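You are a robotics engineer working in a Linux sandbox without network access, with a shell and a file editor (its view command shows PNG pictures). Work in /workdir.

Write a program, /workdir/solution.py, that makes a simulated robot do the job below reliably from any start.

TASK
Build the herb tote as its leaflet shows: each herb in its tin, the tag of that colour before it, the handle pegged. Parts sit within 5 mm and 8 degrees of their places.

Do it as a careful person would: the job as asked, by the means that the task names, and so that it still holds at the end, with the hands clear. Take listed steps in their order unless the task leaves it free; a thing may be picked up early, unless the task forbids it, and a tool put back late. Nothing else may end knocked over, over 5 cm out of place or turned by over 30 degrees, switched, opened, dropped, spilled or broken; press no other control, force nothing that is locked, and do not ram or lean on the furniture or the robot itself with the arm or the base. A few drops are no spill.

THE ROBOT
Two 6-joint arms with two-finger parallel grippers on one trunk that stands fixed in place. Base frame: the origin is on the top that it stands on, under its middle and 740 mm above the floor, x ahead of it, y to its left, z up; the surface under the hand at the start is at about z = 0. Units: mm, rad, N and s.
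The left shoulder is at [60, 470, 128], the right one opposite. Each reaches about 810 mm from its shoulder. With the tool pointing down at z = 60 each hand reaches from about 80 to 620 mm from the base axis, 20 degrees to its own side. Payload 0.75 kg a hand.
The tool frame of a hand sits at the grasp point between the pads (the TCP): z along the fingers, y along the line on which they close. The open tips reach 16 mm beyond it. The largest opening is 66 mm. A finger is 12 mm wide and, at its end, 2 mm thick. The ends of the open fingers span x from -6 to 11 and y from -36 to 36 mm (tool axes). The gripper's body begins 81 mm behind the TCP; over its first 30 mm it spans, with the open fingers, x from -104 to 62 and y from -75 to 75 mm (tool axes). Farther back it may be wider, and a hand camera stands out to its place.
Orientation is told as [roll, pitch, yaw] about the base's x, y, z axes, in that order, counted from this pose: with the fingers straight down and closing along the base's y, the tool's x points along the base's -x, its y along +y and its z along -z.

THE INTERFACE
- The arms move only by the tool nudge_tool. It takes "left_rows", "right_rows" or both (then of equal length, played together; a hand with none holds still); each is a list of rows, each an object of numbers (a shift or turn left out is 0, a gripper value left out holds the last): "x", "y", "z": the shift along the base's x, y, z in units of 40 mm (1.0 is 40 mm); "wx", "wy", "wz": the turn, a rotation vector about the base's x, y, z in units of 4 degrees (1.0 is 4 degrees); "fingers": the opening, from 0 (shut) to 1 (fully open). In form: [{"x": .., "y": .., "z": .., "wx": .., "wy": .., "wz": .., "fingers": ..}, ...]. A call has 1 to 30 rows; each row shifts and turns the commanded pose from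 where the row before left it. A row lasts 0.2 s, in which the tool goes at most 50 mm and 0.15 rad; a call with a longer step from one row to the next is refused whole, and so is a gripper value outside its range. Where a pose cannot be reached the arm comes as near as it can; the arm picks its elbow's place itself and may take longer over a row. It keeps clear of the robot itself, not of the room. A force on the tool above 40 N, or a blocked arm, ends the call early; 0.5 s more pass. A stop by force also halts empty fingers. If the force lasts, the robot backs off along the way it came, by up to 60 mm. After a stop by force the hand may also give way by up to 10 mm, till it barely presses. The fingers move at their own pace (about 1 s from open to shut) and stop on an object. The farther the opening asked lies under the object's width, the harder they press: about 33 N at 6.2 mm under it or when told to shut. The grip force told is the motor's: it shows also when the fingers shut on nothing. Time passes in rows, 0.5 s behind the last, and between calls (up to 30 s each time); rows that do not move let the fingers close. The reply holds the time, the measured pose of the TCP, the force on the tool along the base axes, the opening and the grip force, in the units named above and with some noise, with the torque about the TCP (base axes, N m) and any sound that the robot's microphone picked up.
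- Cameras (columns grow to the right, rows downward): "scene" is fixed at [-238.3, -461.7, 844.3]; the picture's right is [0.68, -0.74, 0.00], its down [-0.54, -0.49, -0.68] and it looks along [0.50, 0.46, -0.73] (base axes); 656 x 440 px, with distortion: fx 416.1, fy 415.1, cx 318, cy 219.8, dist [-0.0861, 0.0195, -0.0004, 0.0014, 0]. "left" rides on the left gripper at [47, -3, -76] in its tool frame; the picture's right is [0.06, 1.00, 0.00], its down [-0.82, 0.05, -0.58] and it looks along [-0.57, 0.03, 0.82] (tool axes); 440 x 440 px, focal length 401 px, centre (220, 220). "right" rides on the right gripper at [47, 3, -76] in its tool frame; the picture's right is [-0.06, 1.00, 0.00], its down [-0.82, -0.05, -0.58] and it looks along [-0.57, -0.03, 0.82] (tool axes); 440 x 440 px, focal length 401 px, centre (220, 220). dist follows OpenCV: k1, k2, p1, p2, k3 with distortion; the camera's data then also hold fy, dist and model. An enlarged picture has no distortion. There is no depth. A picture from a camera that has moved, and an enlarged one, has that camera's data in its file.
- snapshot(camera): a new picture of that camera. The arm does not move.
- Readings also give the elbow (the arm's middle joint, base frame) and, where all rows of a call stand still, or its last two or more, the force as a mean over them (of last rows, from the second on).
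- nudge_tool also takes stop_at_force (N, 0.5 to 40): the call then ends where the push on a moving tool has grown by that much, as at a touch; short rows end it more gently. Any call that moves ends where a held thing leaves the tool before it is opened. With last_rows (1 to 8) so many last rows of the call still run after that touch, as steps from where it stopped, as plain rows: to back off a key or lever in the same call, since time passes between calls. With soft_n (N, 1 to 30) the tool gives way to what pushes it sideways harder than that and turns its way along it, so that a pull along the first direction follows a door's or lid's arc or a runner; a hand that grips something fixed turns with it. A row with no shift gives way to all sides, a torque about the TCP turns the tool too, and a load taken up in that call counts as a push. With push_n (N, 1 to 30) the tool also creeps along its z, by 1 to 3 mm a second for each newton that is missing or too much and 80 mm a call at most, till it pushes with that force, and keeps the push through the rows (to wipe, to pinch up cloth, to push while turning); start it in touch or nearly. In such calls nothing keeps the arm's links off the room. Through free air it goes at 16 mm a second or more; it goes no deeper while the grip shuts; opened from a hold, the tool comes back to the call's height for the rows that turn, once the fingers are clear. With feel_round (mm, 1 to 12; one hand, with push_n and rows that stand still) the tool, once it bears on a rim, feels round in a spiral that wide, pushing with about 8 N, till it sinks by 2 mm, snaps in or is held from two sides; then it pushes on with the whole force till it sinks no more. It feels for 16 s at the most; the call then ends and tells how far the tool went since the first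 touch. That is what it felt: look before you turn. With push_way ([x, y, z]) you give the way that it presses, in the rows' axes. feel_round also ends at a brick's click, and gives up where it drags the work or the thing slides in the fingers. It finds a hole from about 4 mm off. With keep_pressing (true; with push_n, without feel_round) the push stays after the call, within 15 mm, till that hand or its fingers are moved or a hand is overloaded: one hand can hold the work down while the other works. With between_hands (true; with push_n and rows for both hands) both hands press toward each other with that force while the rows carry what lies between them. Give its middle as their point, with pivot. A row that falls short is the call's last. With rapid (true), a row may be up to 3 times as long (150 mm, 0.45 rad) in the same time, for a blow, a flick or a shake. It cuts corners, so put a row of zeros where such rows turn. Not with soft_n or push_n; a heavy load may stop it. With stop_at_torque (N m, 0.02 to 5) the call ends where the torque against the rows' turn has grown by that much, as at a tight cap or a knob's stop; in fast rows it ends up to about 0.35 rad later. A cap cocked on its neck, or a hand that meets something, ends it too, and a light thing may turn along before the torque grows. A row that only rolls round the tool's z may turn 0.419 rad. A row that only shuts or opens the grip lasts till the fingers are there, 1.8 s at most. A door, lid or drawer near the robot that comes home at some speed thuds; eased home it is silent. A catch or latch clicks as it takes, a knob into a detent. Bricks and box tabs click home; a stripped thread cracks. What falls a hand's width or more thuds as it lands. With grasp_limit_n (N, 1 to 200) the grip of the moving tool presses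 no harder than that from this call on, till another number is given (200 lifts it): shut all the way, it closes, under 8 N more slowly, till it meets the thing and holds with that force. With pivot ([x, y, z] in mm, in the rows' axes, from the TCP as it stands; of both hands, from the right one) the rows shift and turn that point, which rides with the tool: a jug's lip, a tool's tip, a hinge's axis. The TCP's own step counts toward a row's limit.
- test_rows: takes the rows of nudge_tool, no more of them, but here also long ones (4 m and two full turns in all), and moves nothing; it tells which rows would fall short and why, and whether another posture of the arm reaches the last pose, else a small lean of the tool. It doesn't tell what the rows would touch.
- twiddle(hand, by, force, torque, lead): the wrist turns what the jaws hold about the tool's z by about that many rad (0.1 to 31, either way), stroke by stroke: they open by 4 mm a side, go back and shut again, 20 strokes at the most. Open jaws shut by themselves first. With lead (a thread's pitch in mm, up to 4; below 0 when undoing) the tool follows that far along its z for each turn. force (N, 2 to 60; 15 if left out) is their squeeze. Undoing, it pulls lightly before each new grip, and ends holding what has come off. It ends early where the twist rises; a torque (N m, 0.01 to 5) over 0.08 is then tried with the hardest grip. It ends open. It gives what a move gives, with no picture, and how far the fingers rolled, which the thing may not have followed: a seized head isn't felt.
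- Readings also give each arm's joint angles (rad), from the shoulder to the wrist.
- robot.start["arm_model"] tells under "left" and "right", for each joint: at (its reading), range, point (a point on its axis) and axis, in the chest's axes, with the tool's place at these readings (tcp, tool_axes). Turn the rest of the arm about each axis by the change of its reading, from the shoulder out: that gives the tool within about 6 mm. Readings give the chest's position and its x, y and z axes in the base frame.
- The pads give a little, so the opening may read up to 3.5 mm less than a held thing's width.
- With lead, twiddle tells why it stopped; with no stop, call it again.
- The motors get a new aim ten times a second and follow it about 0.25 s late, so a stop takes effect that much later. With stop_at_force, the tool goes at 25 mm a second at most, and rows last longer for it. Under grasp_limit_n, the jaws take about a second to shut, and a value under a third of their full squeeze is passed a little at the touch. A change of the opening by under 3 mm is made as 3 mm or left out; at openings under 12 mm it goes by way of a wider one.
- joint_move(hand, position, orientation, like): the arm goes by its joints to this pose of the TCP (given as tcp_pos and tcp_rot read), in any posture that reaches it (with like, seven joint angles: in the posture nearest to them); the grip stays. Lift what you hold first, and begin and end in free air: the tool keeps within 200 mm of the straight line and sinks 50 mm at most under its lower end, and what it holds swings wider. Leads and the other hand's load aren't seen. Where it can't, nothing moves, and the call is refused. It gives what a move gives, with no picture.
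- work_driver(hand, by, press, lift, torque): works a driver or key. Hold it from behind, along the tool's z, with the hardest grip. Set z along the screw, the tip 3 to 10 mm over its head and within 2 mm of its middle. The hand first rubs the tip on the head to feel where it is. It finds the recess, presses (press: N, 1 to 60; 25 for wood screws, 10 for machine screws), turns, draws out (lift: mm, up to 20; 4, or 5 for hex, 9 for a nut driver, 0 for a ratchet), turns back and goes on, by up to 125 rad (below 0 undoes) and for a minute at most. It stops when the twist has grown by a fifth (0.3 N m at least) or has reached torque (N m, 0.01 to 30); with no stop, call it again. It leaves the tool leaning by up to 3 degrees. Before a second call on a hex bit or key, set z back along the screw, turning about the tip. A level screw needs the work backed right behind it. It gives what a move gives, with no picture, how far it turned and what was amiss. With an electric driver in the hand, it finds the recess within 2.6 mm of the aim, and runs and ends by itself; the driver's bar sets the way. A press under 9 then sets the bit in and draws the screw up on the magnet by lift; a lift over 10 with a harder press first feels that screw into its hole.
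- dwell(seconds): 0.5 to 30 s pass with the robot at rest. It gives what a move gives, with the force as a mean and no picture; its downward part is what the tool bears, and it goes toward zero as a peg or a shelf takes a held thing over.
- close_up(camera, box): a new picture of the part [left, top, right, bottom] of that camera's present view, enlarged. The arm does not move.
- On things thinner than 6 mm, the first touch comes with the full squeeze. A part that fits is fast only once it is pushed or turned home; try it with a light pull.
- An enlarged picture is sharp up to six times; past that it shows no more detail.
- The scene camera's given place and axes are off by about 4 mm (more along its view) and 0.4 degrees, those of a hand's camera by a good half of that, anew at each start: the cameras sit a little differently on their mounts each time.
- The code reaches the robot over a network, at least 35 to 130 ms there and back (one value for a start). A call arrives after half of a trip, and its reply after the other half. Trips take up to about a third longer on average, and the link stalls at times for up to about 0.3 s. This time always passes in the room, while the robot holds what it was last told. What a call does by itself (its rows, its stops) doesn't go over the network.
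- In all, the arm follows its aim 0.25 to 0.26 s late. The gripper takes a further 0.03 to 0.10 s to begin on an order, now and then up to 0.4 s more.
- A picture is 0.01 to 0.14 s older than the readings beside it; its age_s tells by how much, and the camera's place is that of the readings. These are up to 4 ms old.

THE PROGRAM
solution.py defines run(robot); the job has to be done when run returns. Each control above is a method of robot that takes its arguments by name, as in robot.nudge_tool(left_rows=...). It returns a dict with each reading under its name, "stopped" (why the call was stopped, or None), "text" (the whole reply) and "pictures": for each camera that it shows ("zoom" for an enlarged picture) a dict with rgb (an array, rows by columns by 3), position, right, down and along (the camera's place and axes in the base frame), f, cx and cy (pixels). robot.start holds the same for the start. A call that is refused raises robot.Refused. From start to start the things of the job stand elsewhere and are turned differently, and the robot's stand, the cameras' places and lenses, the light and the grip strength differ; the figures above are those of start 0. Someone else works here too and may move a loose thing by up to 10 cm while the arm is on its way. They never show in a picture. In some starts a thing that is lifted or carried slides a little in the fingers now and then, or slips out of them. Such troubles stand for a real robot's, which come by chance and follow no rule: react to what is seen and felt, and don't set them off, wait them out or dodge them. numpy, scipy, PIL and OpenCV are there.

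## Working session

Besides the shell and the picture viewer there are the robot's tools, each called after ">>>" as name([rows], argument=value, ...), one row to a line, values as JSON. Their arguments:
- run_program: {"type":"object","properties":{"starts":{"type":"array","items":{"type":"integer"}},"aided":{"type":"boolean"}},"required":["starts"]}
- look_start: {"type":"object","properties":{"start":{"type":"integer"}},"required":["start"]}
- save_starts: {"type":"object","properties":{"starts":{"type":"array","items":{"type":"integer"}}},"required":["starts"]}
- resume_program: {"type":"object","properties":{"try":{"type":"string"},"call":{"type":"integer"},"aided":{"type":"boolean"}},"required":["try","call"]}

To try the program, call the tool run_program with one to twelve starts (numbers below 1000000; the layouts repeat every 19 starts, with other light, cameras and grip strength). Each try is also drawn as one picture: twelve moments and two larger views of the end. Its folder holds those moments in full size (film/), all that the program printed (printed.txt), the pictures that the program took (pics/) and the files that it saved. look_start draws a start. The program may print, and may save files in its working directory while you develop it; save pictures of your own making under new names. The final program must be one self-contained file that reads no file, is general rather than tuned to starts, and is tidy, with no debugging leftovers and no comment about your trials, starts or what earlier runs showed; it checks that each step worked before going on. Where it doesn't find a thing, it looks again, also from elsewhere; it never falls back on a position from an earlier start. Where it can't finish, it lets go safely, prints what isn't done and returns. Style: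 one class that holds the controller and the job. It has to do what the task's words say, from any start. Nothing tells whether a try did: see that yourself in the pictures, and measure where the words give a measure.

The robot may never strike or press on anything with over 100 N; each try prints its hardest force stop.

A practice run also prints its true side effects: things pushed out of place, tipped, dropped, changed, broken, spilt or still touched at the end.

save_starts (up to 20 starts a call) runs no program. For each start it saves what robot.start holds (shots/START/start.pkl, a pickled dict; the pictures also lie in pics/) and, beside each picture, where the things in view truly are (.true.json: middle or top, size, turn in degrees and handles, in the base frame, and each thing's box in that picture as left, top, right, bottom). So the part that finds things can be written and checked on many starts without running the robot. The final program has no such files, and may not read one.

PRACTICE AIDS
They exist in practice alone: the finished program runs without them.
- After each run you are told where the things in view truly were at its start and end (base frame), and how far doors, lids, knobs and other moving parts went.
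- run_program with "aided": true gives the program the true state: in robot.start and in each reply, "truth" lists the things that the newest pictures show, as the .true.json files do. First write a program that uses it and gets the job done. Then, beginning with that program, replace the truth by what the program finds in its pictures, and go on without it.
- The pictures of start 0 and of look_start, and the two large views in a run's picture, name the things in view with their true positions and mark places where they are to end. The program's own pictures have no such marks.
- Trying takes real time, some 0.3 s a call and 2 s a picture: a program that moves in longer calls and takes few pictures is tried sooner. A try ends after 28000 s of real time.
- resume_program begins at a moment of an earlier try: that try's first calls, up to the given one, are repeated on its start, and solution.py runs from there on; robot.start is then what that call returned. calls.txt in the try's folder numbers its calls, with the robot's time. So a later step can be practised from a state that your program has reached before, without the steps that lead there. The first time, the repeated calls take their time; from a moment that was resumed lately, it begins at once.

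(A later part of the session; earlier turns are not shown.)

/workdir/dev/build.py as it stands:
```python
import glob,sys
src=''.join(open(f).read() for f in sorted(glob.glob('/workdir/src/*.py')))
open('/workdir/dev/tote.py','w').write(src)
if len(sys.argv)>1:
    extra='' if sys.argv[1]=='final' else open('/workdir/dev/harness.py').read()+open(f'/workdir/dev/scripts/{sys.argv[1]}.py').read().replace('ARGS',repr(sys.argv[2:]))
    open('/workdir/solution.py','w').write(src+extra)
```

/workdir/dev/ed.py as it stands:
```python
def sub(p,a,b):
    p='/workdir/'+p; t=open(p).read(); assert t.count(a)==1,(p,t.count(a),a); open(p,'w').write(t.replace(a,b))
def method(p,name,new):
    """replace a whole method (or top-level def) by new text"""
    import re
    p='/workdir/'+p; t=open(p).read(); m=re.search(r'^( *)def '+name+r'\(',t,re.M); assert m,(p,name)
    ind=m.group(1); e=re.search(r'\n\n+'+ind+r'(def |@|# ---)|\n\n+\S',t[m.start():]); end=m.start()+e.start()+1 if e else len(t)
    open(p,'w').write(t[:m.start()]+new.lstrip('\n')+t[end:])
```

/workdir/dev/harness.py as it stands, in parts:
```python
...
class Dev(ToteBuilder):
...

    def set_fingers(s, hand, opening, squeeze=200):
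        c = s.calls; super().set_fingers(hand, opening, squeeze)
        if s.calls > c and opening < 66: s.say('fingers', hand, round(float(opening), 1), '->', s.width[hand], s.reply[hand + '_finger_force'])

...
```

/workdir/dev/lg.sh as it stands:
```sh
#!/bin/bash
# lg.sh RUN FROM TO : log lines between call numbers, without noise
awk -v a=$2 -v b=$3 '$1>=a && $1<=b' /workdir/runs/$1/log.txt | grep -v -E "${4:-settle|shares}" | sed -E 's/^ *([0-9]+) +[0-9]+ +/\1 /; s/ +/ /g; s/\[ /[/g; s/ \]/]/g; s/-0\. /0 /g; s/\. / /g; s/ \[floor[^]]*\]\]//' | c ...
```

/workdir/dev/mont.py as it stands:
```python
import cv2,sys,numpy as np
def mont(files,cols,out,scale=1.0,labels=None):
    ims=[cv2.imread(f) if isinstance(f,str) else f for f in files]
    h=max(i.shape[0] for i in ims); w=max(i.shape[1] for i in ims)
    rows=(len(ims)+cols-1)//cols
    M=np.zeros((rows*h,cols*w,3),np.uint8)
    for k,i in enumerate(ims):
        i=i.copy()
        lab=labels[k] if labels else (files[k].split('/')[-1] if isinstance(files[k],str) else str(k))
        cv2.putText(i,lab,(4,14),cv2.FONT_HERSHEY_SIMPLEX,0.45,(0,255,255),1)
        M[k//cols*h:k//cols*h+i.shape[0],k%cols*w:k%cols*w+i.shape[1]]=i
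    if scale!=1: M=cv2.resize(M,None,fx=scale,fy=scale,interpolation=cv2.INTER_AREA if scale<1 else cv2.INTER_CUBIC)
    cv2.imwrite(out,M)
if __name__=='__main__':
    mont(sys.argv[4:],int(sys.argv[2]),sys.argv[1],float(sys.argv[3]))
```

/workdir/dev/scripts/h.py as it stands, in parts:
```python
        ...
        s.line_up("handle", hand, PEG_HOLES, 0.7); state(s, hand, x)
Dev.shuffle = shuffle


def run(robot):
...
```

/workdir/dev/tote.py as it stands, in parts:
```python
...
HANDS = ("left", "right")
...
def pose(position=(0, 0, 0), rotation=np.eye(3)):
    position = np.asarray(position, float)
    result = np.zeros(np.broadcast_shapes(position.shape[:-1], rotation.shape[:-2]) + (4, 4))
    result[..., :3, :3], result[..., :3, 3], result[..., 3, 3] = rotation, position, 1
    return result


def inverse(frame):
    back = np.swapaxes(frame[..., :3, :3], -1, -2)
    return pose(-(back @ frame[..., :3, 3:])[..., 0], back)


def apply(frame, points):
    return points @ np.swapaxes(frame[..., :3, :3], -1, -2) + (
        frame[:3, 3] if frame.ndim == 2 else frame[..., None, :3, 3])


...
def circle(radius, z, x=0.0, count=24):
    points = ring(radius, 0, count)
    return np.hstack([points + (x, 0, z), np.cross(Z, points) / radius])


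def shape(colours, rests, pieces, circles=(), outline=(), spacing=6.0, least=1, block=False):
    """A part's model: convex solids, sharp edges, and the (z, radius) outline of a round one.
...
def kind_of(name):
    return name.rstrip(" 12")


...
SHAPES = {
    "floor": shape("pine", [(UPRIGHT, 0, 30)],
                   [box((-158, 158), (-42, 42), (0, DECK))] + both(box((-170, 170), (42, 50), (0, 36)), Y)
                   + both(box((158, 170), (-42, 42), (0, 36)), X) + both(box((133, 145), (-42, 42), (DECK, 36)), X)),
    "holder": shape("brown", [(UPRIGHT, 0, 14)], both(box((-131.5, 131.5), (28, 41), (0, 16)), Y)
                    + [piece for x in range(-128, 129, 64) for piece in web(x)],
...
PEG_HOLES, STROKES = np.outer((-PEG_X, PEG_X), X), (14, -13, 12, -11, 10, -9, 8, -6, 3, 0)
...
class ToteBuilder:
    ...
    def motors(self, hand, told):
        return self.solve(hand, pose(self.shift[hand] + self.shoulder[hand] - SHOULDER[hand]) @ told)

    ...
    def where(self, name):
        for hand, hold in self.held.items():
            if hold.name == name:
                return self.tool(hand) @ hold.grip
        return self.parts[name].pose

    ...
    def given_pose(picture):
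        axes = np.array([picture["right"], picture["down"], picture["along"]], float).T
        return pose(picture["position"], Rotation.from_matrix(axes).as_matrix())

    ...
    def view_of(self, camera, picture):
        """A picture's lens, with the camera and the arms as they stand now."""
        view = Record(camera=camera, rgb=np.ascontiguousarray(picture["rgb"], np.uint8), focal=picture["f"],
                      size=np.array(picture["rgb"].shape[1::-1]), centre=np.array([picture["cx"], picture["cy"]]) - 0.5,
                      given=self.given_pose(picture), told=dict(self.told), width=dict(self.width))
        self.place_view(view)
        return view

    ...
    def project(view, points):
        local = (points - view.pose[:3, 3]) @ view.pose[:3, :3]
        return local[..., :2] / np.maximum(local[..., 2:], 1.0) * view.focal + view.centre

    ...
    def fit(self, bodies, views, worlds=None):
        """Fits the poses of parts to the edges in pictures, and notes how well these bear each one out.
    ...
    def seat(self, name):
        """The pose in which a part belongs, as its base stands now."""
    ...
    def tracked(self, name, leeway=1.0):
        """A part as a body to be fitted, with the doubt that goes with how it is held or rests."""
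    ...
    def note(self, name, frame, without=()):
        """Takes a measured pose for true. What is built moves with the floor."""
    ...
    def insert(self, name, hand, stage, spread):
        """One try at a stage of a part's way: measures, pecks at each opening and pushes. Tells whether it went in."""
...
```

View /workdir/view/a.png

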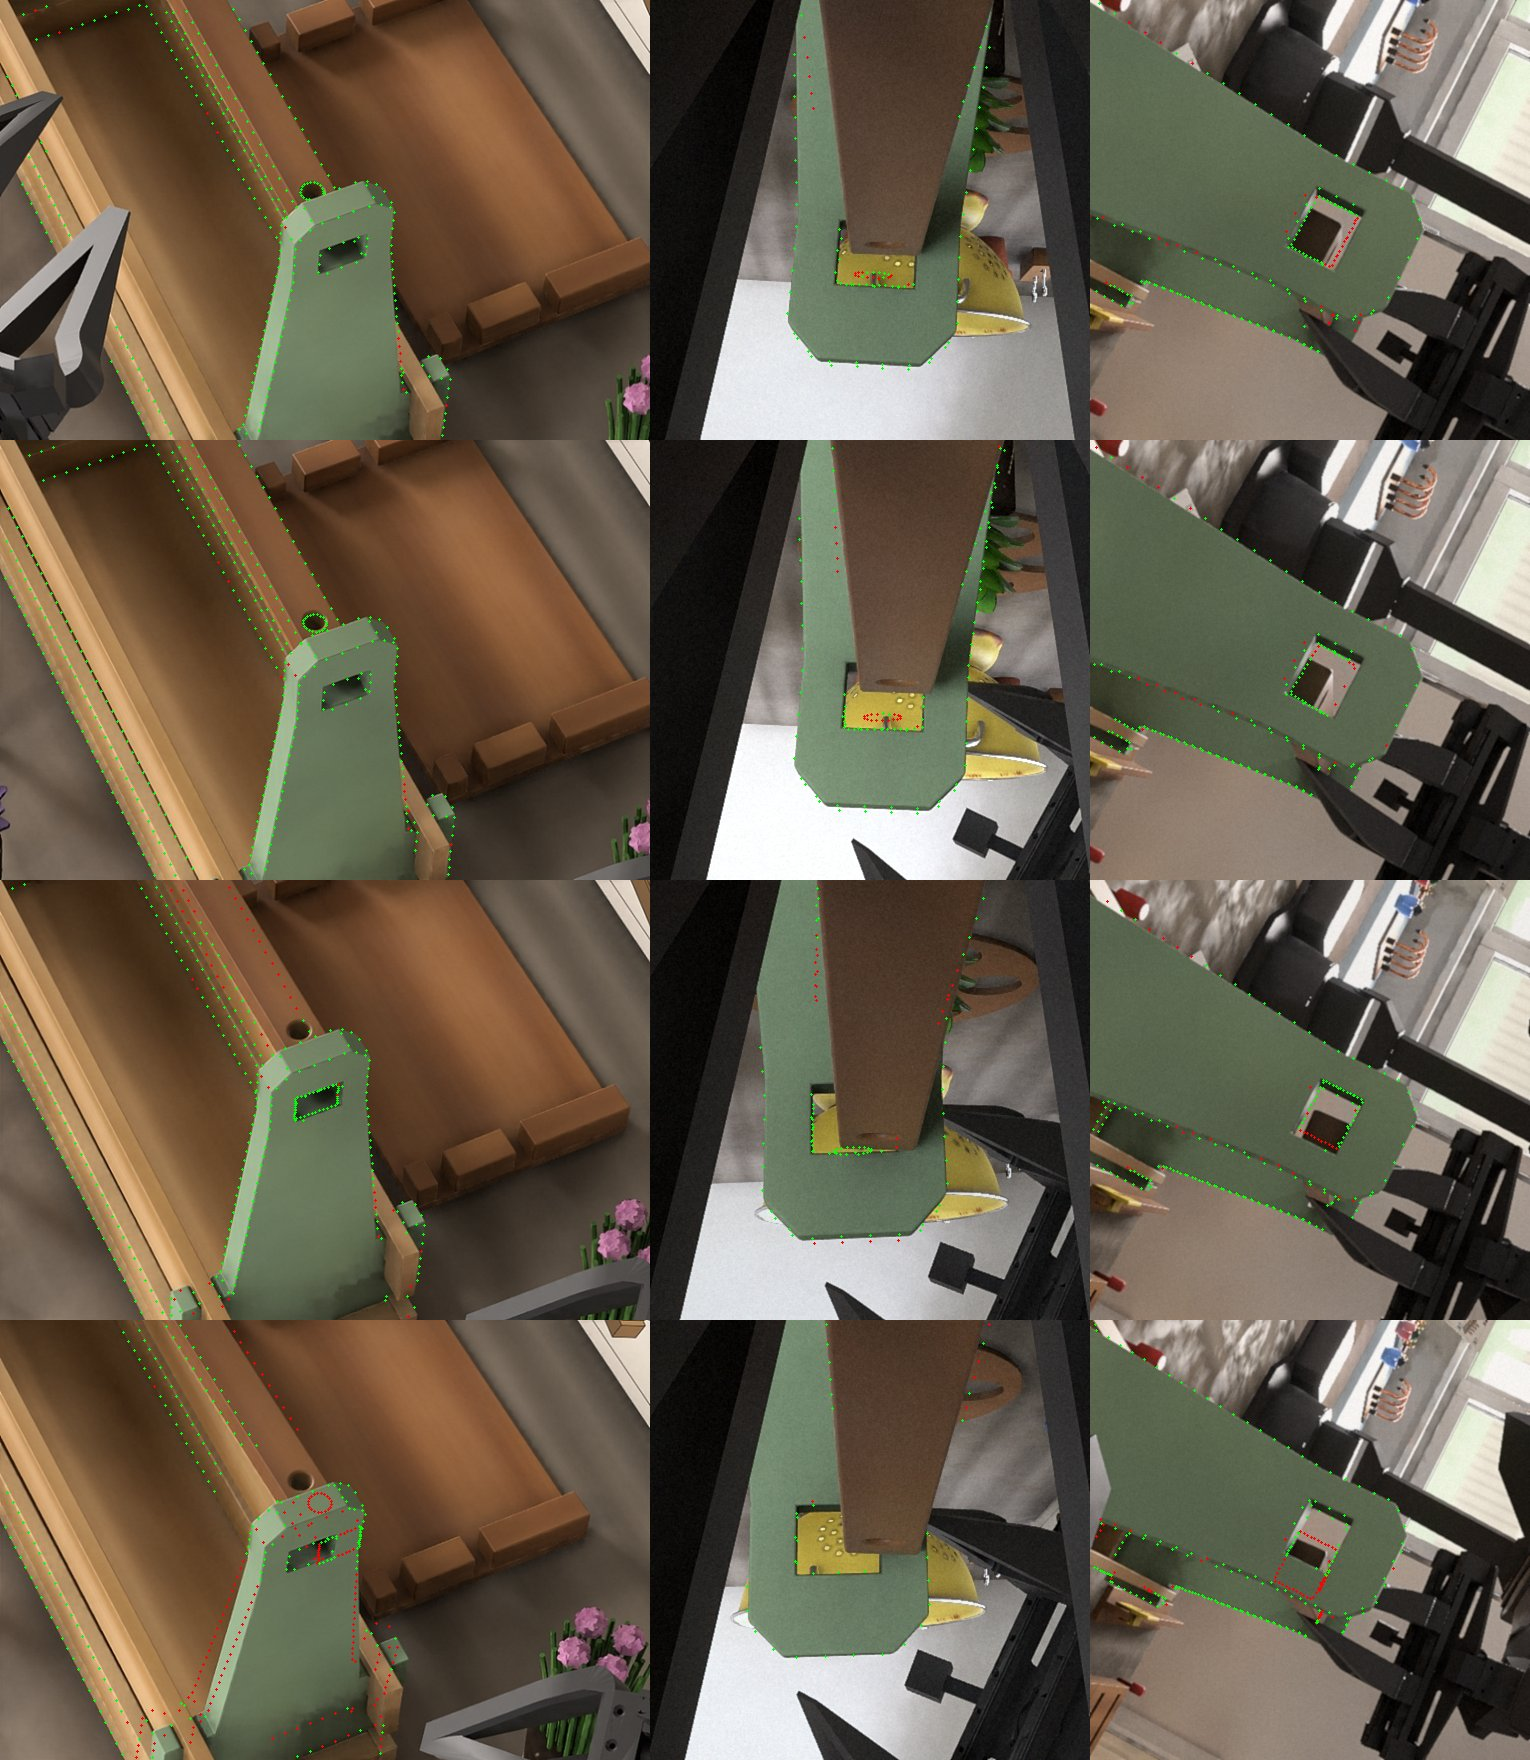

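```bash
cd /workdir; cat src/30_camera.py src/40_fit.py
```

```text
    # ---------------------------------------------------------------- cameras

    @staticmethod
    def given_pose(picture):
        axes = np.array([picture["right"], picture["down"], picture["along"]], float).T
        return pose(picture["position"], Rotation.from_matrix(axes).as_matrix())

    def place_view(self, view):
        """Works out where the camera truly was."""
        view.tool = view.given
        if view.camera in HANDS:
            view.tool = self.tool(view.camera, self.motors(view.camera, view.told[view.camera]) + self.offset[view.camera])
        view.pose = view.tool @ self.mount[view.camera]

    def look(self, camera, window=None):
        """A picture without distortion: all that the camera sees, or an enlarged window of it."""
        height, width = self.lens[camera]["rgb"].shape[:2]
        window = [0, 0, width, height] if window is None else [int(round(edge)) for edge in window]
        picture = self.call("close_up", camera=camera, box=window)["pictures"]["zoom"]
        if camera in HANDS:
            self.told[camera] = self.given_pose(picture) @ inverse(self.given_mount[camera])
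            self.read[camera] = self.motors(camera, self.told[camera])
        return self.view_of(camera, picture)

    def view_of(self, camera, picture):
        """A picture's lens, with the camera and the arms as they stand now."""
        view = Record(camera=camera, rgb=np.ascontiguousarray(picture["rgb"], np.uint8), focal=picture["f"],
                      size=np.array(picture["rgb"].shape[1::-1]), centre=np.array([picture["cx"], picture["cy"]]) - 0.5,
                      given=self.given_pose(picture), told=dict(self.told), width=dict(self.width))
        self.place_view(view)
        return view

    def look_at(self, camera, points, border=1.08):
        """An enlarged picture round some points, or None where the camera can't have them in view."""
        whole = self.view_of(camera, self.lens[camera])
        pixels, size = self.project(whole, points), whole.size
        if ((pixels > 0) & (pixels < size)).all(1).mean() < 0.1:
            return None
        low, high = np.clip(pixels.min(0), 0, size), np.clip(pixels.max(0), 0, size)
        half = size / 2 * np.clip(((high - low) / size).max() * border, 1 / 6, 1)
        middle = np.clip((low + high) / 2, half, size - half)
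        return self.look(camera, np.r_[middle - half, middle + half])

    @staticmethod
    def project(view, points):
        local = (points - view.pose[:3, 3]) @ view.pose[:3, :3]
        return local[..., :2] / np.maximum(local[..., 2:], 1.0) * view.focal + view.centre

    @staticmethod
    def rays(view, pixels):
        return np.c_[(pixels - view.centre) / view.focal, np.ones(len(pixels))] @ view.pose[:3, :3].T

    def aiming(self, hand, eyes, targets, rolls):
        """Joint angles that put the hand's camera at the eyes, facing the targets."""
        along = unit(np.asarray(targets, float) - eyes)
        outward = unit((eyes - SHOULDER[hand]) * [1, 1, 0])
        right = unit(np.cross(-outward - Z, along))
        axes = np.stack([right, np.cross(along, right), along], -1) @ about(Z, rolls)
        return self.solve(hand, pose(eyes, axes) @ inverse(self.mount[hand]))

    def vantages(self, hand, target, near, far, count=5000):
        """Free postures in which the hand's camera faces a spot."""
        ways = unit(self.random.normal(size=(count, 3)))
        ways[:, 2] = np.abs(ways[:, 2])
        eyes = target + ways * self.random.uniform(near, far, (count, 1))
        q = self.aiming(hand, eyes, target, self.random.uniform(-np.pi, np.pi, count))
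        q = q[(self.leeway(hand, q) > 0.1) & (q[:, 4] > 0.55) & (np.abs(q[:, 0] + 0.3 * SIDE[hand]) < 1.6)][:160]
        return q[self.clearance(hand, q, self.obstacles(hand), hand_balls(FULL_OPENING), 36) > 35] if len(q) else q


    # ---------------------------------------------------------------- measuring parts by their edges

    def blockers(self, view, without=()):
        """All that may stand between a camera and what it looks at."""
        arms = [entry for hand in HANDS
                for entry in self.arm_solids(hand, self.motors(hand, view.told[hand]) + self.offset[hand],
                                             view.width[hand])]
        world = gather(arms + self.fixed_solids() + self.part_solids(without) + [("room", np.eye(4), self.leaflet)])
        world.planes[(world.planes @ np.r_[view.pose[:3, 3], 1]).max(1) < 12, :, 3] = 1e6
        return world

    def tones(self, view):
        """The picture as logarithms of brightness and of two colour ratios."""
        if not hasattr(view, "tones"):
            view.tones = cv2.transform(np.log(view.rgb * self.gain[view.camera] + np.float32(12)),
                                       np.array([[0.25, 0.5, 0.25], [1, -1, 0], [0, -1, 1]]))
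        return view.tones

    @staticmethod
    def edges_of(model, frame, eye):
        """Points on a part's edges and outline as seen from an eye, and the edges' directions."""
        local = apply(inverse(frame), eye)
        edges, (z, radius) = [model.edges], model.outline.T
        for side in (1, -1):
            angle = np.arctan2(local[1], local[0]) + side * np.arccos(np.minimum(radius / np.hypot(*local[:2]), 1))
            edges.append(np.c_[radius * np.cos(angle), radius * np.sin(angle), z, np.outer(np.ones(len(z)), Z)])
        edges = np.vstack(edges)
        return apply(frame, edges[:, :3]), edges[:, 3:] @ frame[:3, :3].T

    def edges_seen(self, model, frame, view, world):
        """The points on a part's edges that a view shows, with the directions along and across the edges."""
        eye = view.pose[:3, 3]
        points, along = self.edges_of(model, frame, eye)
        pixels, sight = self.project(view, points), points - eye
        across = np.cross(unit(sight), along)
        seen = np.flatnonzero(((pixels > 3) & (pixels < view.size - 4)).all(1)
                              & (np.linalg.norm(across, axis=1) > 0.3) & (sight @ view.pose[:3, 2] > 40))
        if len(seen):
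            seen = seen[~hidden(model.bulk, apply(inverse(frame), eye), apply(inverse(frame), points[seen]),
                                1.2 if len(model.outline) else 0.3)]
            seen = seen[~hidden(world, eye, points[seen], 0.3)]
        return points[seen], along[seen], unit(across[seen])

    def edge_marks(self, model, frame, view, world, reach):
        """For points on a part's edges: where across them, within reach, the picture changes, and how much."""
        points, along, across = self.edges_seen(model, frame, view, world)
        if len(points) < 4:
            return None
        sight = points - view.pose[:3, 3]
        grain = np.median(np.linalg.norm(sight, axis=1)) / view.focal
        step = max(reach / 24, 0.5 * grain)
        half = max(round(reach / step), 4) + 3
        offsets = np.arange(-half, half + 1) * step
        picture = cv2.GaussianBlur(self.tones(view), (0, 0), max(0.6, 0.8 * step / grain))
        spots = self.project(view, points[:, None, None] + offsets[:, None, None] * across[:, None, None]
                             + np.array([[-1.2], [0], [1.2]]) * along[:, None, None]).astype(np.float32)
        profile = cv2.remap(picture, spots.reshape(len(points), -1, 2), None, cv2.INTER_LINEAR,
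                            borderMode=cv2.BORDER_REPLICATE).reshape(len(points), -1, 3, 3).mean(2)
        change = np.linalg.norm((profile[:, 4:] - profile[:, :-4]) * (1, 1.3, 1.3), axis=-1)
        before, here, after = change[:, :-2], change[:, 1:-1], change[:, 2:]
        strength = np.where((here > before) & (here >= after), here ** 2 / (here ** 2 + 0.06 ** 2), 0)
        strength *= np.sqrt(here / (here + 0.15))
        places = offsets[3:-3] + step * (after - before) / np.maximum(2 * (2 * here - before - after), 1e-6)
        best = np.argsort(-strength, axis=1)[:, :6]
        return Record(points=points, across=across, grain=np.full(len(points), grain),
                      places=np.take_along_axis(places, best, 1), strength=np.take_along_axis(strength, best, 1),
                      turns=np.cross(sight, across) @ view.pose[:3, :2])

    @staticmethod
    def mark_fit(marks, shifts, blur):
        """How well each of an edge point's marks agrees with that point shifted across its edge."""
        width = np.hypot(blur, 0.8 * marks.grain)[:, None]
        return marks.strength * np.exp(-0.5 * ((marks.places - shifts[..., None]) / width) ** 2)

    def best_shift(self, marks, slopes, reach, caution=0.004):
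        """Tries many poses, given in units of their doubt, for the one that meets the most edges."""
        chosen = self.random.permutation(len(slopes))[:500]
        marks, slopes = chosen_rows(marks, chosen), slopes[chosen]
        grid = np.linspace(-1.5 * reach, 1.5 * reach, 121)
        tries = self.random.normal(size=(2000, slopes.shape[1])) * np.linspace(0, 1.3, 2000)[:, None]
        scale = np.sqrt((slopes ** 2).mean(0)) + 1e-6
        for blur in np.geomspace(max(reach / 7, 0.7), 0.7, 4):
            table = self.mark_fit(marks, grid[:, None], blur).max(-1)
            table[[0, -1]] = table.mean(0)
            cells = np.clip((tries @ slopes.T - grid[0]) / (grid[1] - grid[0]) + 0.5, 0, 120).astype(np.int16)
            score = table[cells, np.arange(len(slopes))].mean(1) - caution * (tries ** 2).sum(1)
            leaders = tries[np.argsort(-score)[:30]]
            shake = self.random.normal(size=(900, len(scale))) * np.minimum(0.45 * blur / scale, 0.5)
            tries = np.vstack([leaders, np.tile(leaders, (30, 1)) + shake])
        return leaders[0]

    def fit(self, bodies, views, worlds=None):
        """Fits the poses of parts to the edges in pictures, and notes how well these bear each one out.

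        A body has a model, a pose, a name, and its doubt: a pivot and a 6 x 6 matrix of likely steps about it.
        """
        worlds = worlds or [[self.blockers(view, [body.name]) for view in views] for body in bodies]
        count, views = 6 * len(bodies), [Record(**{**vars(view), "tones": self.tones(view)}) for view in views]
        starts, eyes = [body.pose for body in bodies], [view.pose for view in views]
        values, mixed = np.zeros(count + 2 * len(views)), len({view.camera for view in views}) > 1
        wobble = [np.hypot(AIM_DOUBT, mixed * 1.2 / np.linalg.norm(eye[:3, 3] - bodies[0].pivot)) for eye in eyes]
        for stage in range(3):
            found, slopes, owner = [], [], []
            for b, body in enumerate(bodies):
                turns = skew(apply(body.pose, body.model.corners) - body.pivot) @ body.doubt[3:]
                sweep = np.linalg.norm(body.doubt[:3]) + 0.7 * np.linalg.norm(turns, axis=(1, 2)).mean()
                reach = np.clip(1.5 * sweep, 4, 25) if stage == 0 else 4.0 - stage
                own = []
                for v, view in enumerate(views):
                    marks = self.edge_marks(body.model, body.pose, view, worlds[b][v], reach)
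                    if marks:
                        marks.slopes = np.zeros((len(marks.points), len(values)))
                        marks.slopes[:, 6 * b:6 * b + 6] = np.c_[
                            marks.across, np.cross(marks.points - body.pivot, marks.across)] @ body.doubt
                        marks.slopes[:, count + 2 * v:count + 2 * v + 2] = -wobble[v] * marks.turns
                        marks.view = np.full(len(marks.points), v)
                        own.append(marks)
                body.support, body.seen = 0.0, 0
                if own:
                    own = joined(own)
                    own.body = np.full(len(own.points), b)
                    if stage == 0:
                        values[6 * b:6 * b + 6] = self.best_shift(own, own.slopes[:, 6 * b:6 * b + 6], reach)
                    found.append(own)
            if not found:
                return
            marks, origin = joined(found), values * (stage > 0)
            for v in np.unique(marks.view) if stage == 0 and mixed and len(views) < 15 else ():
                own = chosen_rows(marks, marks.view == v)
                own.places = own.places - (own.slopes @ values)[:, None]
                values[count + 2 * v:][:2] = self.best_shift(own, own.slopes[:, count + 2 * v:][:, :2], 4.0, 0.02)
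            for blur in ((1.2, 0.9), (0.9, 0.7, 0.5, 0.5), (0.5, 0.4, 0.4))[stage]:
                agreement = self.mark_fit(marks, marks.slopes @ (values - origin), blur)
                wanted = np.take_along_axis(marks.places, agreement.argmax(1)[:, None], 1)[:, 0]
                weighted = marks.slopes.T * agreement.max(1) / (0.7 ** 2 + (2 * marks.grain) ** 2)
                certainty = weighted @ marks.slopes + np.eye(len(values))
                values = np.linalg.solve(certainty, weighted @ (wanted + marks.slopes @ origin))
            for b, body in enumerate(bodies):
                body.pose = moved(pose(body.pivot), body.doubt @ values[6 * b:6 * b + 6]) @ pose(-body.pivot) @ starts[b]
            for v, view in enumerate(views):
                view.pose = eyes[v] @ pose(rotation=spin(np.r_[wobble[v] * values[count + 2 * v:][:2], 0]))
        agreement = self.mark_fit(marks, marks.slopes @ (values - origin), 0.5).max(1)
        for b, body in enumerate(bodies):
            if (marks.body == b).any():
                body.support, body.seen = agreement[marks.body == b].mean(), (marks.body == b).sum()
        return Record(marks=marks, views=views, agreement=agreement, covariance=np.linalg.inv(certainty))
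```

```bash
cd /workdir; python3 - <<'E'
import sys; sys.path.insert(0,'dev')
from ed import sub
sub('dev/harness.py', "    def set_fingers(s, hand, opening, squeeze=200):", """    dump = ()

    def measure(s, names, views):
        if names[0] in s.dump:
            os.makedirs('dumps', exist_ok=True)
            state = {k: v for k, v in vars(s).items() if k not in ('robot', 'reply', 'lens', 'parts')}
            state['parts'] = {n: Record(pose=p.pose) for n, p in s.parts.items()}
            slim = [Record(**{k: (cv2.imencode('.png', v)[1] if k == 'rgb' else v) for k, v in vars(w).items() if k in ('camera', 'rgb', 'focal', 'size', 'centre', 'given', 'told', 'width', 'tool', 'pose')}) for w in views]
            pickle.dump((state, names, slim), open(f'dumps/{s.shots + 1:03d}.pkl', 'wb'))
        return super().measure(names, views)

    def set_fingers(s, hand, opening, squeeze=200):""")
sub('dev/scripts/h.py', "Dev.shuffle = shuffle", "Dev.shuffle = shuffle\nDev.dump = ('handle',)\nDev.patience = 1")
E
grep CHECKPOINT runs/021_start25/log.txt runs/021_start26/log.txt; python3 dev/build.py h 021_start25/ck_slat_1.pkl; ls runs/021_start25 runs/021_start26
```

```text
runs/021_start25/log.txt: 126   43  CHECKPOINT stock 126
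runs/021_start25/log.txt: 198   47  CHECKPOINT board 1 198
runs/021_start25/log.txt: 270   53  CHECKPOINT board 2 270
runs/021_start25/log.txt: 410   61  CHECKPOINT slat 2 410
runs/021_start25/log.txt: 504   68  CHECKPOINT slat 1 504
runs/021_start26/log.txt: 131   41  CHECKPOINT stock 131
runs/021_start26/log.txt: 203   45  CHECKPOINT board 1 203
runs/021_start26/log.txt: 269   50  CHECKPOINT board 2 269
runs/021_start26/log.txt: 369   58  CHECKPOINT slat 1 369
runs/021_start26/log.txt: 478   73  CHECKPOINT slat 2 478
runs/021_start25:
calls.txt
ck_board_1.pkl
ck_board_2.pkl
ck_slat_1.pkl
ck_slat_2.pkl
ck_stock.pkl
dbg
film
film.png
log.txt
pics
printed.txt
solution.py

runs/021_start26:
calls.txt
ck_board_1.pkl
ck_board_2.pkl
ck_slat_1.pkl
ck_slat_2.pkl
ck_stock.pkl
dbg
film
film.png
log.txt
pics
printed.txt
solution.py
```

>>> resume_program(try="021_start25", call=504)

```text
start 25: the program ran to its end; ended at 1509 s after 347 calls; force stops 0; side effects: none; picture: runs/022_start25/film.png
truly, at the start (base frame, mm): pine tote floor middle [292.0, 5.0, 18.0], turned -90.0 degrees; four-hole tin holder middle [269.0, 335.0, 8.0], turned -90.0 degrees; green end board middle [513.0, 409.0, 115.0], turned -94.0 degrees; pine slat middle [390.0, 2.0, 22.0], turned -89.0 degrees; pink herb tag middle [208.0, 331.0, 10.0], turned -37.0 degrees; green end board middle [508.0, 345.0, 115.0], turned -94.0 degrees; pine slat middle [430.0, 2.0, 22.0], turned -89.0 degrees; chive plug middle [404.0, -223.0, 74.0], turned 82.0 degrees; basil plug middle [328.0, -375.0, 63.0], turned -102.0 degrees; blue herb tin middle [475.0, -307.0, 40.0], turned 153.0 degrees; tote handle middle [470.0, 3.0, 26.0], turned -89.0 degrees; blue herb tag middle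 [203.0, 408.0, 9.0], turned -8.0 degrees; purple sage plug middle [151.0, -73.0, 66.0], turned 89.0 degrees; red wooden peg middle [199.0, 17.0, 20.0], turned 70.0 degrees; yellow herb tin middle [211.0, -281.0, 40.0], turned -63.0 degrees; pink herb tin middle [307.0, -239.0, 40.0], turned 105.0 degrees
truly, at the end (base frame, mm): pine tote floor middle [292.0, 3.0, 18.0], turned -90.0 degrees; four-hole tin holder middle [269.0, 335.0, 8.0], turned -90.0 degrees; green end board middle [292.0, -149.0, 124.0], turned -90.0 degrees; pine slat middle [334.0, 3.0, 73.0], turned -90.0 degrees; pink herb tag middle [208.0, 331.0, 10.0], turned -37.0 degrees; green end board middle [291.0, 154.0, 124.0], turned -90.0 degrees; pine slat middle [249.0, 3.0, 73.0], turned -90.0 degrees; chive plug middle [404.0, -223.0, 74.0], turned 82.0 degrees; basil plug middle [328.0, -375.0, 63.0], turned -102.0 degrees; blue herb tin middle [475.0, -307.0, 40.0], turned 153.0 degrees; tote handle middle [292.0, 1.0, 207.0], turned -90.0 degrees; blue herb tag middle [203.0, 408.0, 9.0], turned -8.0 degrees; red wooden peg middle [294.0, -166.0, 212.0], turned 157.0 degrees; purple sage plug middle [151.0, -73.0, 66.0], turned 89.0 degrees; red wooden peg middle [292.0, 168.0, 212.0], turned 12.0 degrees; yellow herb tin middle [211.0, -281.0, 40.0], turned -63.0 degrees
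left: [] 851
```

```bash
cd /workdir; W=230 dev/lg.sh 022_start25 520 625 2>&1 | head -42; ls runs/022_start25/dumps | tr '\n' ' '
```

```text
520 advance short -0.5 err [-0.6 -0.4 -0.3 0.2 0.2 0.3] F [-6 6.1 0.9] w 34.1
521 fingers left 0.0 -> 16.9 32.4
522 > put handle left
527 fit#58 sr [handle s0.74 n166 d[-0.5 -0.4 1.3 0.1 0.2 0.]] [board 1 s0.65 n123 d[0.2 1.4 -0.3 -0.9 0 -0.1]] [board 2 s0.00 n0 d[0 0 0 0 0 0.]]
527 line_up handle = 2.55
527 > insert handle left 0.40
532 fit#59 srr [handle s0.75 n260 d[-0.6 0.3 -0.7 0 0.9 -0.]] [board 1 s0.62 n232 d[-0.2 -0.6 0.2 0.3 -0.1 -0.4]] [board 2 s0.00 n0 d[0 0 0 0 0 0.]]
532 line_up handle = 1.33
543 peck [-1.4 5.3 -0.] F [4.7 -8 1.8]
545 advance short -0.6 err [-0.2 0.7 0 0.1 0.1 0.] F [0.7 -1.4 1.9] w 16.9
547 fit#60 sr [handle s0.70 n97 d[-0.4 -0.1 -0.5 0.2 0.1 -0.3]] [board 1 s0.64 n125 d[-0.2 2.7 0.2 -1.5 -0.2 -0.2]] [board 2 s0.00 n0 d[0 0 0 0 0 0.]]
551 advance short -0.0 err [0.3 0.1 0.8 -0.1 -0.1 0.4] F [0 1.1 0.6] w 16.9
553 fit#61 sr [handle s0.69 n71 d[-0.3 -0.9 -0.5 0.7 0.2 0.6]] [board 1 s0.64 n111 d[-0.6 0.2 0.1 0 -0.1 -0.2]] [board 2 s0.00 n0 d[0 0 0 0 0 0.]]
557 advance short 0.3 err [-1.6 -0.1 2 -0.4 0 -0.2] F [5 -6.8 1.9] w 16.9
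559 fit#62 sr [handle s0.67 n132 d[0.1 1.8 0.4 -0.3 -0.1 -0.5]] [board 1 s0.66 n100 d[0.2 -0.3 0.1 0 0 -0.2]] [board 2 s0.00 n0 d[0 0 0 0 0 0.]]
562 advance short 0.3 err [-1.7 -0.2 1.4 -0.3 -0.2 -0.2] F [4.7 -5.9 2.2] w 16.9
564 fit#63 sr [handle s0.71 n145 d[-0.1 0.7 0.3 -0.2 -0.3 -0.3]] [board 1 s0.67 n96 d[0 0.2 0 -0.3 0.1 -0.1]] [board 2 s0.00 n0 d[0 0 0 0 0 0.]]
564 < insert True
564 > insert handle left 0.40
569 fit#64 slr [handle s0.64 n184 d[0 -0.6 0.5 0 0.4 -0.2]] [board 1 s0.00 n0 d[0 0 0 0 0 0.]] [board 2 s0.66 n256 d[-0.3 -0.2 0.4 -0.1 -0.1 -0.3]]
569 line_up handle = 2.00
577 peck [0.8 -6.2 -1.4] F [-2.8 5.9 -2.4]
578 advance short 0.1 err [0.9 0.1 1.7 0 -0.1 -0.2] F [-2.3 5 -0.2] w 16.9
581 fit#65 slr [handle s0.63 n210 d[-0.2 -2.2 -0.5 -0.2 0.2 -0.6]] [board 1 s0.00 n0 d[0 0 0 0 0 0.]] [board 2 s0.68 n277 d[-0.1 -2.5 0.1 1 0 -0.2]]
586 advance short 1.3 err [1.2 1.3 0 -0.1 -0.4 -0.2] F [-3 4.9 -0.3] w 16.9
589 fit#66 slr [handle s0.63 n222 d[0.1 1.8 -0.6 -0.2 -0.1 0.1]] [board 1 s0.00 n0 d[0 0 0 0 0 0.]] [board 2 s0.66 n274 d[0.8 -2.2 -0.3 1 0.1 -0.1]]
591 advance short 0.7 err [0.8 0.7 0.3 -0.1 -0.2 -0.4] F [-3.7 6.5 -3.] w 16.9
594 fit#67 slr [handle s0.63 n219 d[0.1 0.3 -0.1 -0.1 -0.1 0.1]] [board 1 s0.00 n0 d[0 0 0 0 0 0.]] [board 2 s0.66 n278 d[0.1 0.1 0 0 0 -0.1]]
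594 < insert True
594 CHECKPOINT threaded 594
603 fit#68 slrrr [handle s0.60 n679 d[0.3 0.9 0.5 0.3 0.2 -0.]] [board 1 s0.67 n379 d[1.1 -8.6 -0.2 4 0 0.3]] [board 2 s0.64 n547 d[0.2 0.4 -0.2 0 0 0.]]
603 fit#69 slrrr [handle s0.60 n682 d[0.6 0.7 0.3 0.3 0.4 -0.]] [board 1 s0.67 n377 d[1.4 -8.8 -0.5 4 0 0.5]] [board 2 s0.64 n550 d[0.4 0.3 -0.4 0 0.1 0.]]
603 fit#70 slrrr [handle s0.59 n680 d[0.3 0.8 0.6 0.3 0.6 -0.]] [board 1 s0.68 n377 d[1.1 -8.9 -0.2 4 0 0.8]] [board 2 s0.65 n547 d[0.2 0.3 -0.3 0 0.1 0.1]]
603 line_up handle = 1.53
603 STATE first h -0.1 lean [5.2 5.7] ends [-0.8 2.4 0.4 1.5] floor [288.7 5.2]
610 fit#71 slrr [handle s0.65 n573 d[0.5 -0.2 -0.5 -0.1 0.4 0.]] [board 1 s0.68 n328 d[0.3 0.4 -0.4 -0.3 0.1 0.3]] [board 2 s0.67 n481 d[0.4 -0.4 0 0.1 0.1 0.2]]
610 line_up handle = 0.67
610 STATE 14 h 14.8 lean [4.2 6.1] ends [-0.9 1.5 0.6 1.1] floor [289.1 4.7]
614 fit#72 slr [handle s0.64 n382 d[-0.4 -1 0.4 -0.2 0.2 0.1]] [board 1 s0.65 n216 d[0.5 4.6 0.1 -2.3 0 0.]] [board 2 s0.68 n341 d[0.3 3.4 0.2 -1.8 0 0.1]]
614 line_up handle = 0.84
614 STATE -13 h -11.0 lean [-3.7 0.2] ends [-1.2 1 -0.5 2.5] floor [289.5 5.3]
621 fit#73 slrr [handle s0.57 n613 d[0.6 0.3 -0.3 0.1 0.5 -0.1]] [board 1 s0.60 n337 d[-0.8 -4.4 0.1 2.3 -0.3 0.1]] [board 2 s0.59 n454 d[-0.2 -3.6 -0.1 1.8 0 -0.]]
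055.pkl 058.pkl 059.pkl 060.pkl 061.pkl 062.pkl 063.pkl 064.pkl 065.pkl 066.pkl 067.pkl 068.pkl 071.pkl 072.pkl 073.pkl 076.pkl 079.pkl 082.pkl 085.pkl 086.pkl 089.pkl 091.pkl 092.pkl 093.pkl 119.pkl 
```

```bash
cd /workdir; ls runs/021_start25/pics | grep -E '^(57|58|59|60)' | grep png | tr '\n' ' '; cat runs/021_start25/pics/573_zoom.json | head -c 700; echo; sed -n 570,577p runs/021_start25/calls.txt | cut -c1-200; sed -n 1,30p dev/r4.py | head -40
```

```text
578_zoom.png 581_zoom.png 583_zoom.png 584_zoom.png 588_zoom.png 597_zoom.png 598_zoom.png 602_zoom.png 603_zoom.png 608_zoom.png 609_zoom.png 
570 1028.2 s close_up
571 1028.3 s close_up
572 1035.2 s nudge_tool
573 1041.8 s nudge_tool
574 1043.3 s nudge_tool
575 1043.4 s close_up
576 1045.0 s nudge_tool
577 1045.0 s close_up
from p2 import *
for n in map(int,sys.argv[2:]):
  s=setup(n)
  for name in PLACES:
    if name not in s.parts: s.parts[name]=Record(shape=SHAPES[kind_of(name)],pose=s.seat(name))
    if sys.argv[1] in name:
        G=s.goal(name); g=grasps_of(kind_of(name)); print(n,name,len(g.tool),s.middle(name), s.seat(name)[:3,3])
        for h in HANDS:
            a=s.pickings(h,name,g)[0]; b,(w,t)=s.placings(h,name,g,G)
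            f=lambda c:[(round(float(c[k]),1),desc(h,chosen_rows(g,k),s.where(name) if c is a else s.seat(name))) for k in np.argsort(c)[:2] if np.isfinite(c[k])]
            print('   pick',np.isfinite(a).sum(),f(a),'\n   put',np.isfinite(b).sum(),f(b))
        world=s.workspace('left',name)
        for way in G.ways:
            T=(way.moves[-1]@G.seats[:,None]@g.tool).reshape(-1,4,4); W=np.tile(g.width,len(G.seats))
            gap=np.min([hand_gaps(world,T@pose(-b*Z),W+RELEASE) for b in (0,10,20,45)],0); k=np.argsort(-gap)[:40:8]
            print('  gap',[(round(float(gap[j]),1),desc('-',chosen_rows(g,j%len(g.tool)),G.seats[j//len(g.tool)])) for j in k[:3]])
    s.parts[name].pose=s.seat(name); s.built.append(name)cat: runs/021_start25/pics/573_zoom.json: No such file or directory
```

```bash
cd /workdir; ls runs/021_start25/pics | wc -l; ls runs/021_start25/pics | tail -5; cat runs/021_start25/pics/578_zoom.json; cat dev/pic.py
```

```text
790
993_zoom.png
995_zoom.json
995_zoom.png
999_zoom.json
999_zoom.png
{"position": [-62.1, -776.2, 1229.1], "right": [0.9147, -0.4041, 0.0], "down": [-0.3138, -0.7104, -0.6299], "along": [0.2545, 0.5762, -0.7767], "f": 3266.3, "cx": 457.8, "cy": 555.3, "age_s": 0.048}import sys,glob,os
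sys.path.insert(0,'/workdir/dev')
from mont import mont
# pic.py RUN FROM TO cols scale : pictures between my call numbers
run,a,b=sys.argv[1],int(sys.argv[2]),int(sys.argv[3])
p=sorted(glob.glob(f'/workdir/runs/{run}/pics/*zoom.png'),key=lambda f:int(os.path.basename(f).split('_')[0]))
c=[int(l.split()[0]) for l in open(f'/workdir/runs/{run}/calls.txt') if 'close_up' in l]
pairs=[(n,f) for n,f in zip(c[-len(p):],p) if a<=n<=b]
import cv2
ims=[cv2.imread(f) for _,f in pairs]; ims=[i[:, (i.shape[1]-440)//2:][:, :440] if i.shape[0]==440 else i for i in ims]
mont(ims,int(sys.argv[4]),'/workdir/view/a.png',float(sys.argv[5]),[str(n) for n,_ in pairs]); print(len(pairs))
```

```bash
cd /workdir/dev; cat > fd.py <<'E'
"""Offline replays of dumped measurements."""
import sys, pickle, glob, os, json, copy
sys.path.insert(0, '/workdir/dev')
import tote; from tote import *
sys.modules['solution'] = tote
np.set_printoptions(precision=1, suppress=True, linewidth=200)
class U(pickle.Unpickler):
    def find_class(s, m, n):
        try: return super().find_class(m, n)
        except Exception: return getattr(tote, n)
def load(path):
    state, names, views = U(open(path, 'rb')).load()
    s = object.__new__(ToteBuilder); vars(s).update(state)
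    for n, p in s.parts.items(): p.shape = SHAPES[kind_of(n)]
    for v in views: v.rgb = cv2.imdecode(v.rgb, 1)
    return s, names, views
def from_pics(s, run, calls):
    p = sorted(glob.glob(f'/workdir/runs/{run}/pics/*zoom.png'), key=lambda f: int(os.path.basename(f).split('_')[0]))
    c = [int(l.split()[0]) for l in open(f'/workdir/runs/{run}/calls.txt') if 'close_up' in l]
    m = dict(zip(c[-len(p):], p)); pics = []
    for call, cam in calls:
        j = json.load(open(m[call][:-3] + 'json')); j['rgb'] = cv2.imread(m[call])[..., ::-1]; pics.append((cam, j))
        if cam in HANDS: s.told[cam] = s.given_pose(j) @ inverse(s.given_mount[cam]); s.read[cam] = s.motors(cam, s.told[cam])
    return [s.view_of(cam, j) for cam, j in pics]
def overlay(s, r, path='/workdir/view/a.png'):
    ims = []
    for k, v in enumerate(r.views):
        sc = 440 / v.rgb.shape[0]; im = cv2.resize(v.rgb[..., ::-1], None, fx=sc, fy=sc); m = r.marks.view == k
        for p, a in zip((s.project(v, r.marks.points[m]) + .5) * sc, r.agreement[m]): cv2.circle(im, (int(p[0]), int(p[1])), 1, (0, 255, 0) if a > .3 else (0, 0, 255), -1)
        ims.append(im)
    im = np.hstack(ims)
    if path: cv2.imwrite(path, im)
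    return im
def ends(s, frame=None):
    e = apply(inverse(s.seat('handle')) @ (s.where('handle') if frame is None else frame), PEG_HOLES); return e[np.argsort(e[:, 0])]
E
cat > f1.py <<'E'
from fd import *
for seed in range(6):
    s, names, views = load('/workdir/runs/022_start25/dumps/064.pkl')
    views = from_pics(s, '021_start25', [(570, 'scene'), (571, 'left'), (575, 'right')])
    s.random = np.random.default_rng(seed)
    if not seed: print(ends(s).ravel())
    for lee in (1, 2):
        bodies = [s.tracked(n, lee) for n in names]; r = s.fit(bodies, views)
        print(lee, [(b.name, round(b.support, 2), b.seen) for b in bodies[:1]], ends(s, bodies[0].pose).ravel(), [np.round(r.agreement[(r.marks.body == 0) & (r.marks.view == k)].mean(), 2) for k in range(3)], np.bincount(r.marks.view[r.marks.body == 0]))
overlay(s, r)
E
cd /workdir; python3 dev/build.py; sed -n 566,576p runs/021_start25/calls.txt; cd dev; OMP_NUM_THREADS=1 python3 f1.py
```

```text
566 1025.3 s nudge_tool
567 1026.2 s nudge_tool
568 1027.2 s nudge_tool
569 1028.2 s nudge_tool
570 1028.2 s close_up
571 1028.3 s close_up
572 1035.2 s nudge_tool
573 1041.8 s nudge_tool
574 1043.3 s nudge_tool
575 1043.4 s close_up
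576 1045.0 s nudge_tool
[-212.     0.2   -5.1  122.8    1.9    6.2]
1 [('handle', np.float64(0.59), np.int64(154))] [-206.4    0.6    2.5  128.6   -0.8    2.1] [np.float64(0.72), np.float64(0.29), np.float64(0.65)] [73 41 40]
2 [('handle', np.float64(0.67), np.int64(128))] [-203.7   -0.4    7.7  131.3   -0.3    2.7] [np.float64(0.7), np.float64(0.4), np.float64(0.8)] [70 26 32]
1 [('handle', np.float64(0.58), np.int64(153))] [-206.4    0.6    2.4  128.6   -0.8    2. ] [np.float64(0.72), np.float64(0.27), np.float64(0.65)] [73 40 40]
2 [('handle', np.float64(0.66), np.int64(129))] [-203.7   -0.3    8.   131.2   -0.3    2.8] [np.float64(0.69), np.float64(0.42), np.float64(0.8)] [68 28 33]
1 [('handle', np.float64(0.64), np.int64(150))] [-205.8    0.3    3.1  129.1   -0.8    2.3] [np.float64(0.72), np.float64(0.45), np.float64(0.67)] [71 41 38]
2 [('handle', np.float64(0.66), np.int64(127))] [-203.8   -0.5    7.7  131.2   -0.3    2.8] [np.float64(0.7), np.float64(0.4), np.float64(0.8)] [69 26 32]
1 [('handle', np.float64(0.59), np.int64(154))] [-206.4    0.7    2.3  128.6   -0.8    2.1] [np.float64(0.72), np.float64(0.29), np.float64(0.64)] [73 41 40]
2 [('handle', np.float64(0.66), np.int64(126))] [-203.7   -0.4    7.6  131.3   -0.3    2.8] [np.float64(0.69), np.float64(0.42), np.float64(0.8)] [67 27 32]
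1 [('handle', np.float64(0.62), np.int64(152))] [-205.8    0.2    3.1  129.2   -0.8    2.4] [np.float64(0.72), np.float64(0.41), np.float64(0.64)] [71 41 40]
2 [('handle', np.float64(0.66), np.int64(130))] [-203.8   -0.2    7.5  131.1   -0.3    2.8] [np.float64(0.69), np.float64(0.41), np.float64(0.8)] [68 29 33]
1 [('handle', np.float64(0.61), np.int64(153))] [-206.     0.3    2.9  129.    -0.8    2.3] [np.float64(0.72), np.float64(0.39), np.float64(0.66)] [73 41 39]
2 [('handle', np.float64(0.66), np.int64(126))] [-203.8   -0.3    7.9  131.2   -0.3    2.8] [np.float64(0.69), np.float64(0.42), np.float64(0.8)] [67 27 32]
```

```bash
cd /workdir/dev; cat > f1.py <<'E'
from fd import *
rows=[]
for seed in range(4):
    s, names, views = load('/workdir/runs/022_start25/dumps/064.pkl')
    views = from_pics(s, '021_start25', [(570, 'scene'), (571, 'left'), (575, 'right')])
    s.random = np.random.default_rng(seed)
    seat=s.seat('handle'); rel=inverse(seat)@s.where('handle')
    s.note('handle', seat@pose((-45,0,1.25), np.diag(np.sign(np.diag(rel[:3,:3])))))
    if not seed: print(ends(s).ravel(), inverse(s.held['left'].grip)[:3,3], inverse(s.held['left'].grip)[:3,2])
    for lee in (1, 2, 3.5):
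        bodies = [s.tracked(n, lee) for n in names]; r = s.fit(bodies, views)
        print(lee, [(b.name, round(float(b.support), 2), int(b.seen)) for b in bodies[:1]], ends(s, bodies[0].pose).ravel(), np.array([r.agreement[(r.marks.body == 0) & (r.marks.view == k)].mean()*100 for k in range(3)]), np.bincount(r.marks.view[r.marks.body == 0]))
        if not seed: rows.append(overlay(s,r,None))
cv2.imwrite('/workdir/view/a.png',np.vstack(rows[:2]))
E
sed -i 's/(np.linalg.norm(across, axis=1) > 0.3)/(np.linalg.norm(across, axis=1) > 0.15)/' ../src/40_fit.py; OMP_NUM_THREADS=1 python3 f1.py | head -7; cd ..; python3 dev/build.py; cd dev;  OMP_NUM_THREADS=1 python3 f1.py
```

```text
[-212.5   -0.     1.2  122.5   -0.     1.3] [-0.7  2.1  9.6] [ 0.5 -0.  -0.8]
1 [('handle', 0.57, 157)] [-206.4   -1.1    4.6  128.6   -0.9    2.1] [71.3 26.9 61.2] [74 39 44]
2 [('handle', 0.67, 131)] [-202.9   -1.7    8.9  132.    -0.3    4.6] [71.1 59.1 61.3] [76 24 31]
3.5 [('handle', 0.68, 129)] [-201.9   -1.5   11.8  133.    -0.2    3.4] [71.8 34.  82.5] [75 22 32]
1 [('handle', 0.56, 174)] [-216.4    1.4   -1.1  118.6    1.4   -0.9] [55.  58.3 54.3] [75 45 54]
2 [('handle', 0.66, 128)] [-204.    -0.5    8.3  131.    -0.4    2.7] [68.5 42.2 81.7] [68 27 33]
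3.5 [('handle', 0.68, 133)] [-202.9   -0.5    9.2  132.    -0.2    3. ] [71.4 39.  82.5] [77 24 32]
[-212.5   -0.     1.2  122.5   -0.     1.3] [-0.7  2.1  9.6] [ 0.5 -0.  -0.8]
1 [('handle', 0.62, 216)] [-217.2    1.7    1.5  117.8    1.4   -2. ] [55.7 64.  67. ] [75 88 53]
2 [('handle', 0.63, 215)] [-217.1    1.9    1.1  117.8    1.7   -2.1] [57.3 66.1 67.6] [75 88 52]
3.5 [('handle', 0.63, 209)] [-217.1    2.1    1.   117.9    1.5   -2.2] [54.8 66.9 69.1] [74 87 48]
1 [('handle', 0.62, 216)] [-217.2    1.7    1.5  117.8    1.5   -2. ] [56.  64.  67.1] [75 88 53]
2 [('handle', 0.63, 214)] [-217.     1.9    1.1  118.     1.6   -2.1] [56.7 66.2 67.3] [74 88 52]
3.5 [('handle', 0.62, 176)] [-202.9   -0.5    9.8  132.     0.1    3.2] [71.2 43.6 80.7] [77 67 32]
1 [('handle', 0.61, 219)] [-217.1    1.8   -3.1  117.9    1.5   -2. ] [55.8 67.9 57.7] [75 86 58]
2 [('handle', 0.6, 225)] [-219.6    2.7   -3.2  115.4    1.3   -1.5] [54.5 65.3 58.7] [78 85 62]
3.5 [('handle', 0.52, 233)] [-220.4    3.4   -4.6  114.6    0.9    0. ] [48.8 61.1 43.3] [92 85 56]
1 [('handle', 0.62, 216)] [-217.2    1.7    1.4  117.8    1.5   -2. ] [55.7 64.  67.1] [75 88 53]
2 [('handle', 0.61, 224)] [-217.1    2.1   -3.3  117.9    1.5   -1.8] [56.  68.5 56. ] [76 86 62]
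3.5 [('handle', 0.64, 214)] [-216.9    2.1    1.1  118.1    1.7   -2.1] [57.3 66.8 67.6] [74 88 52]
```

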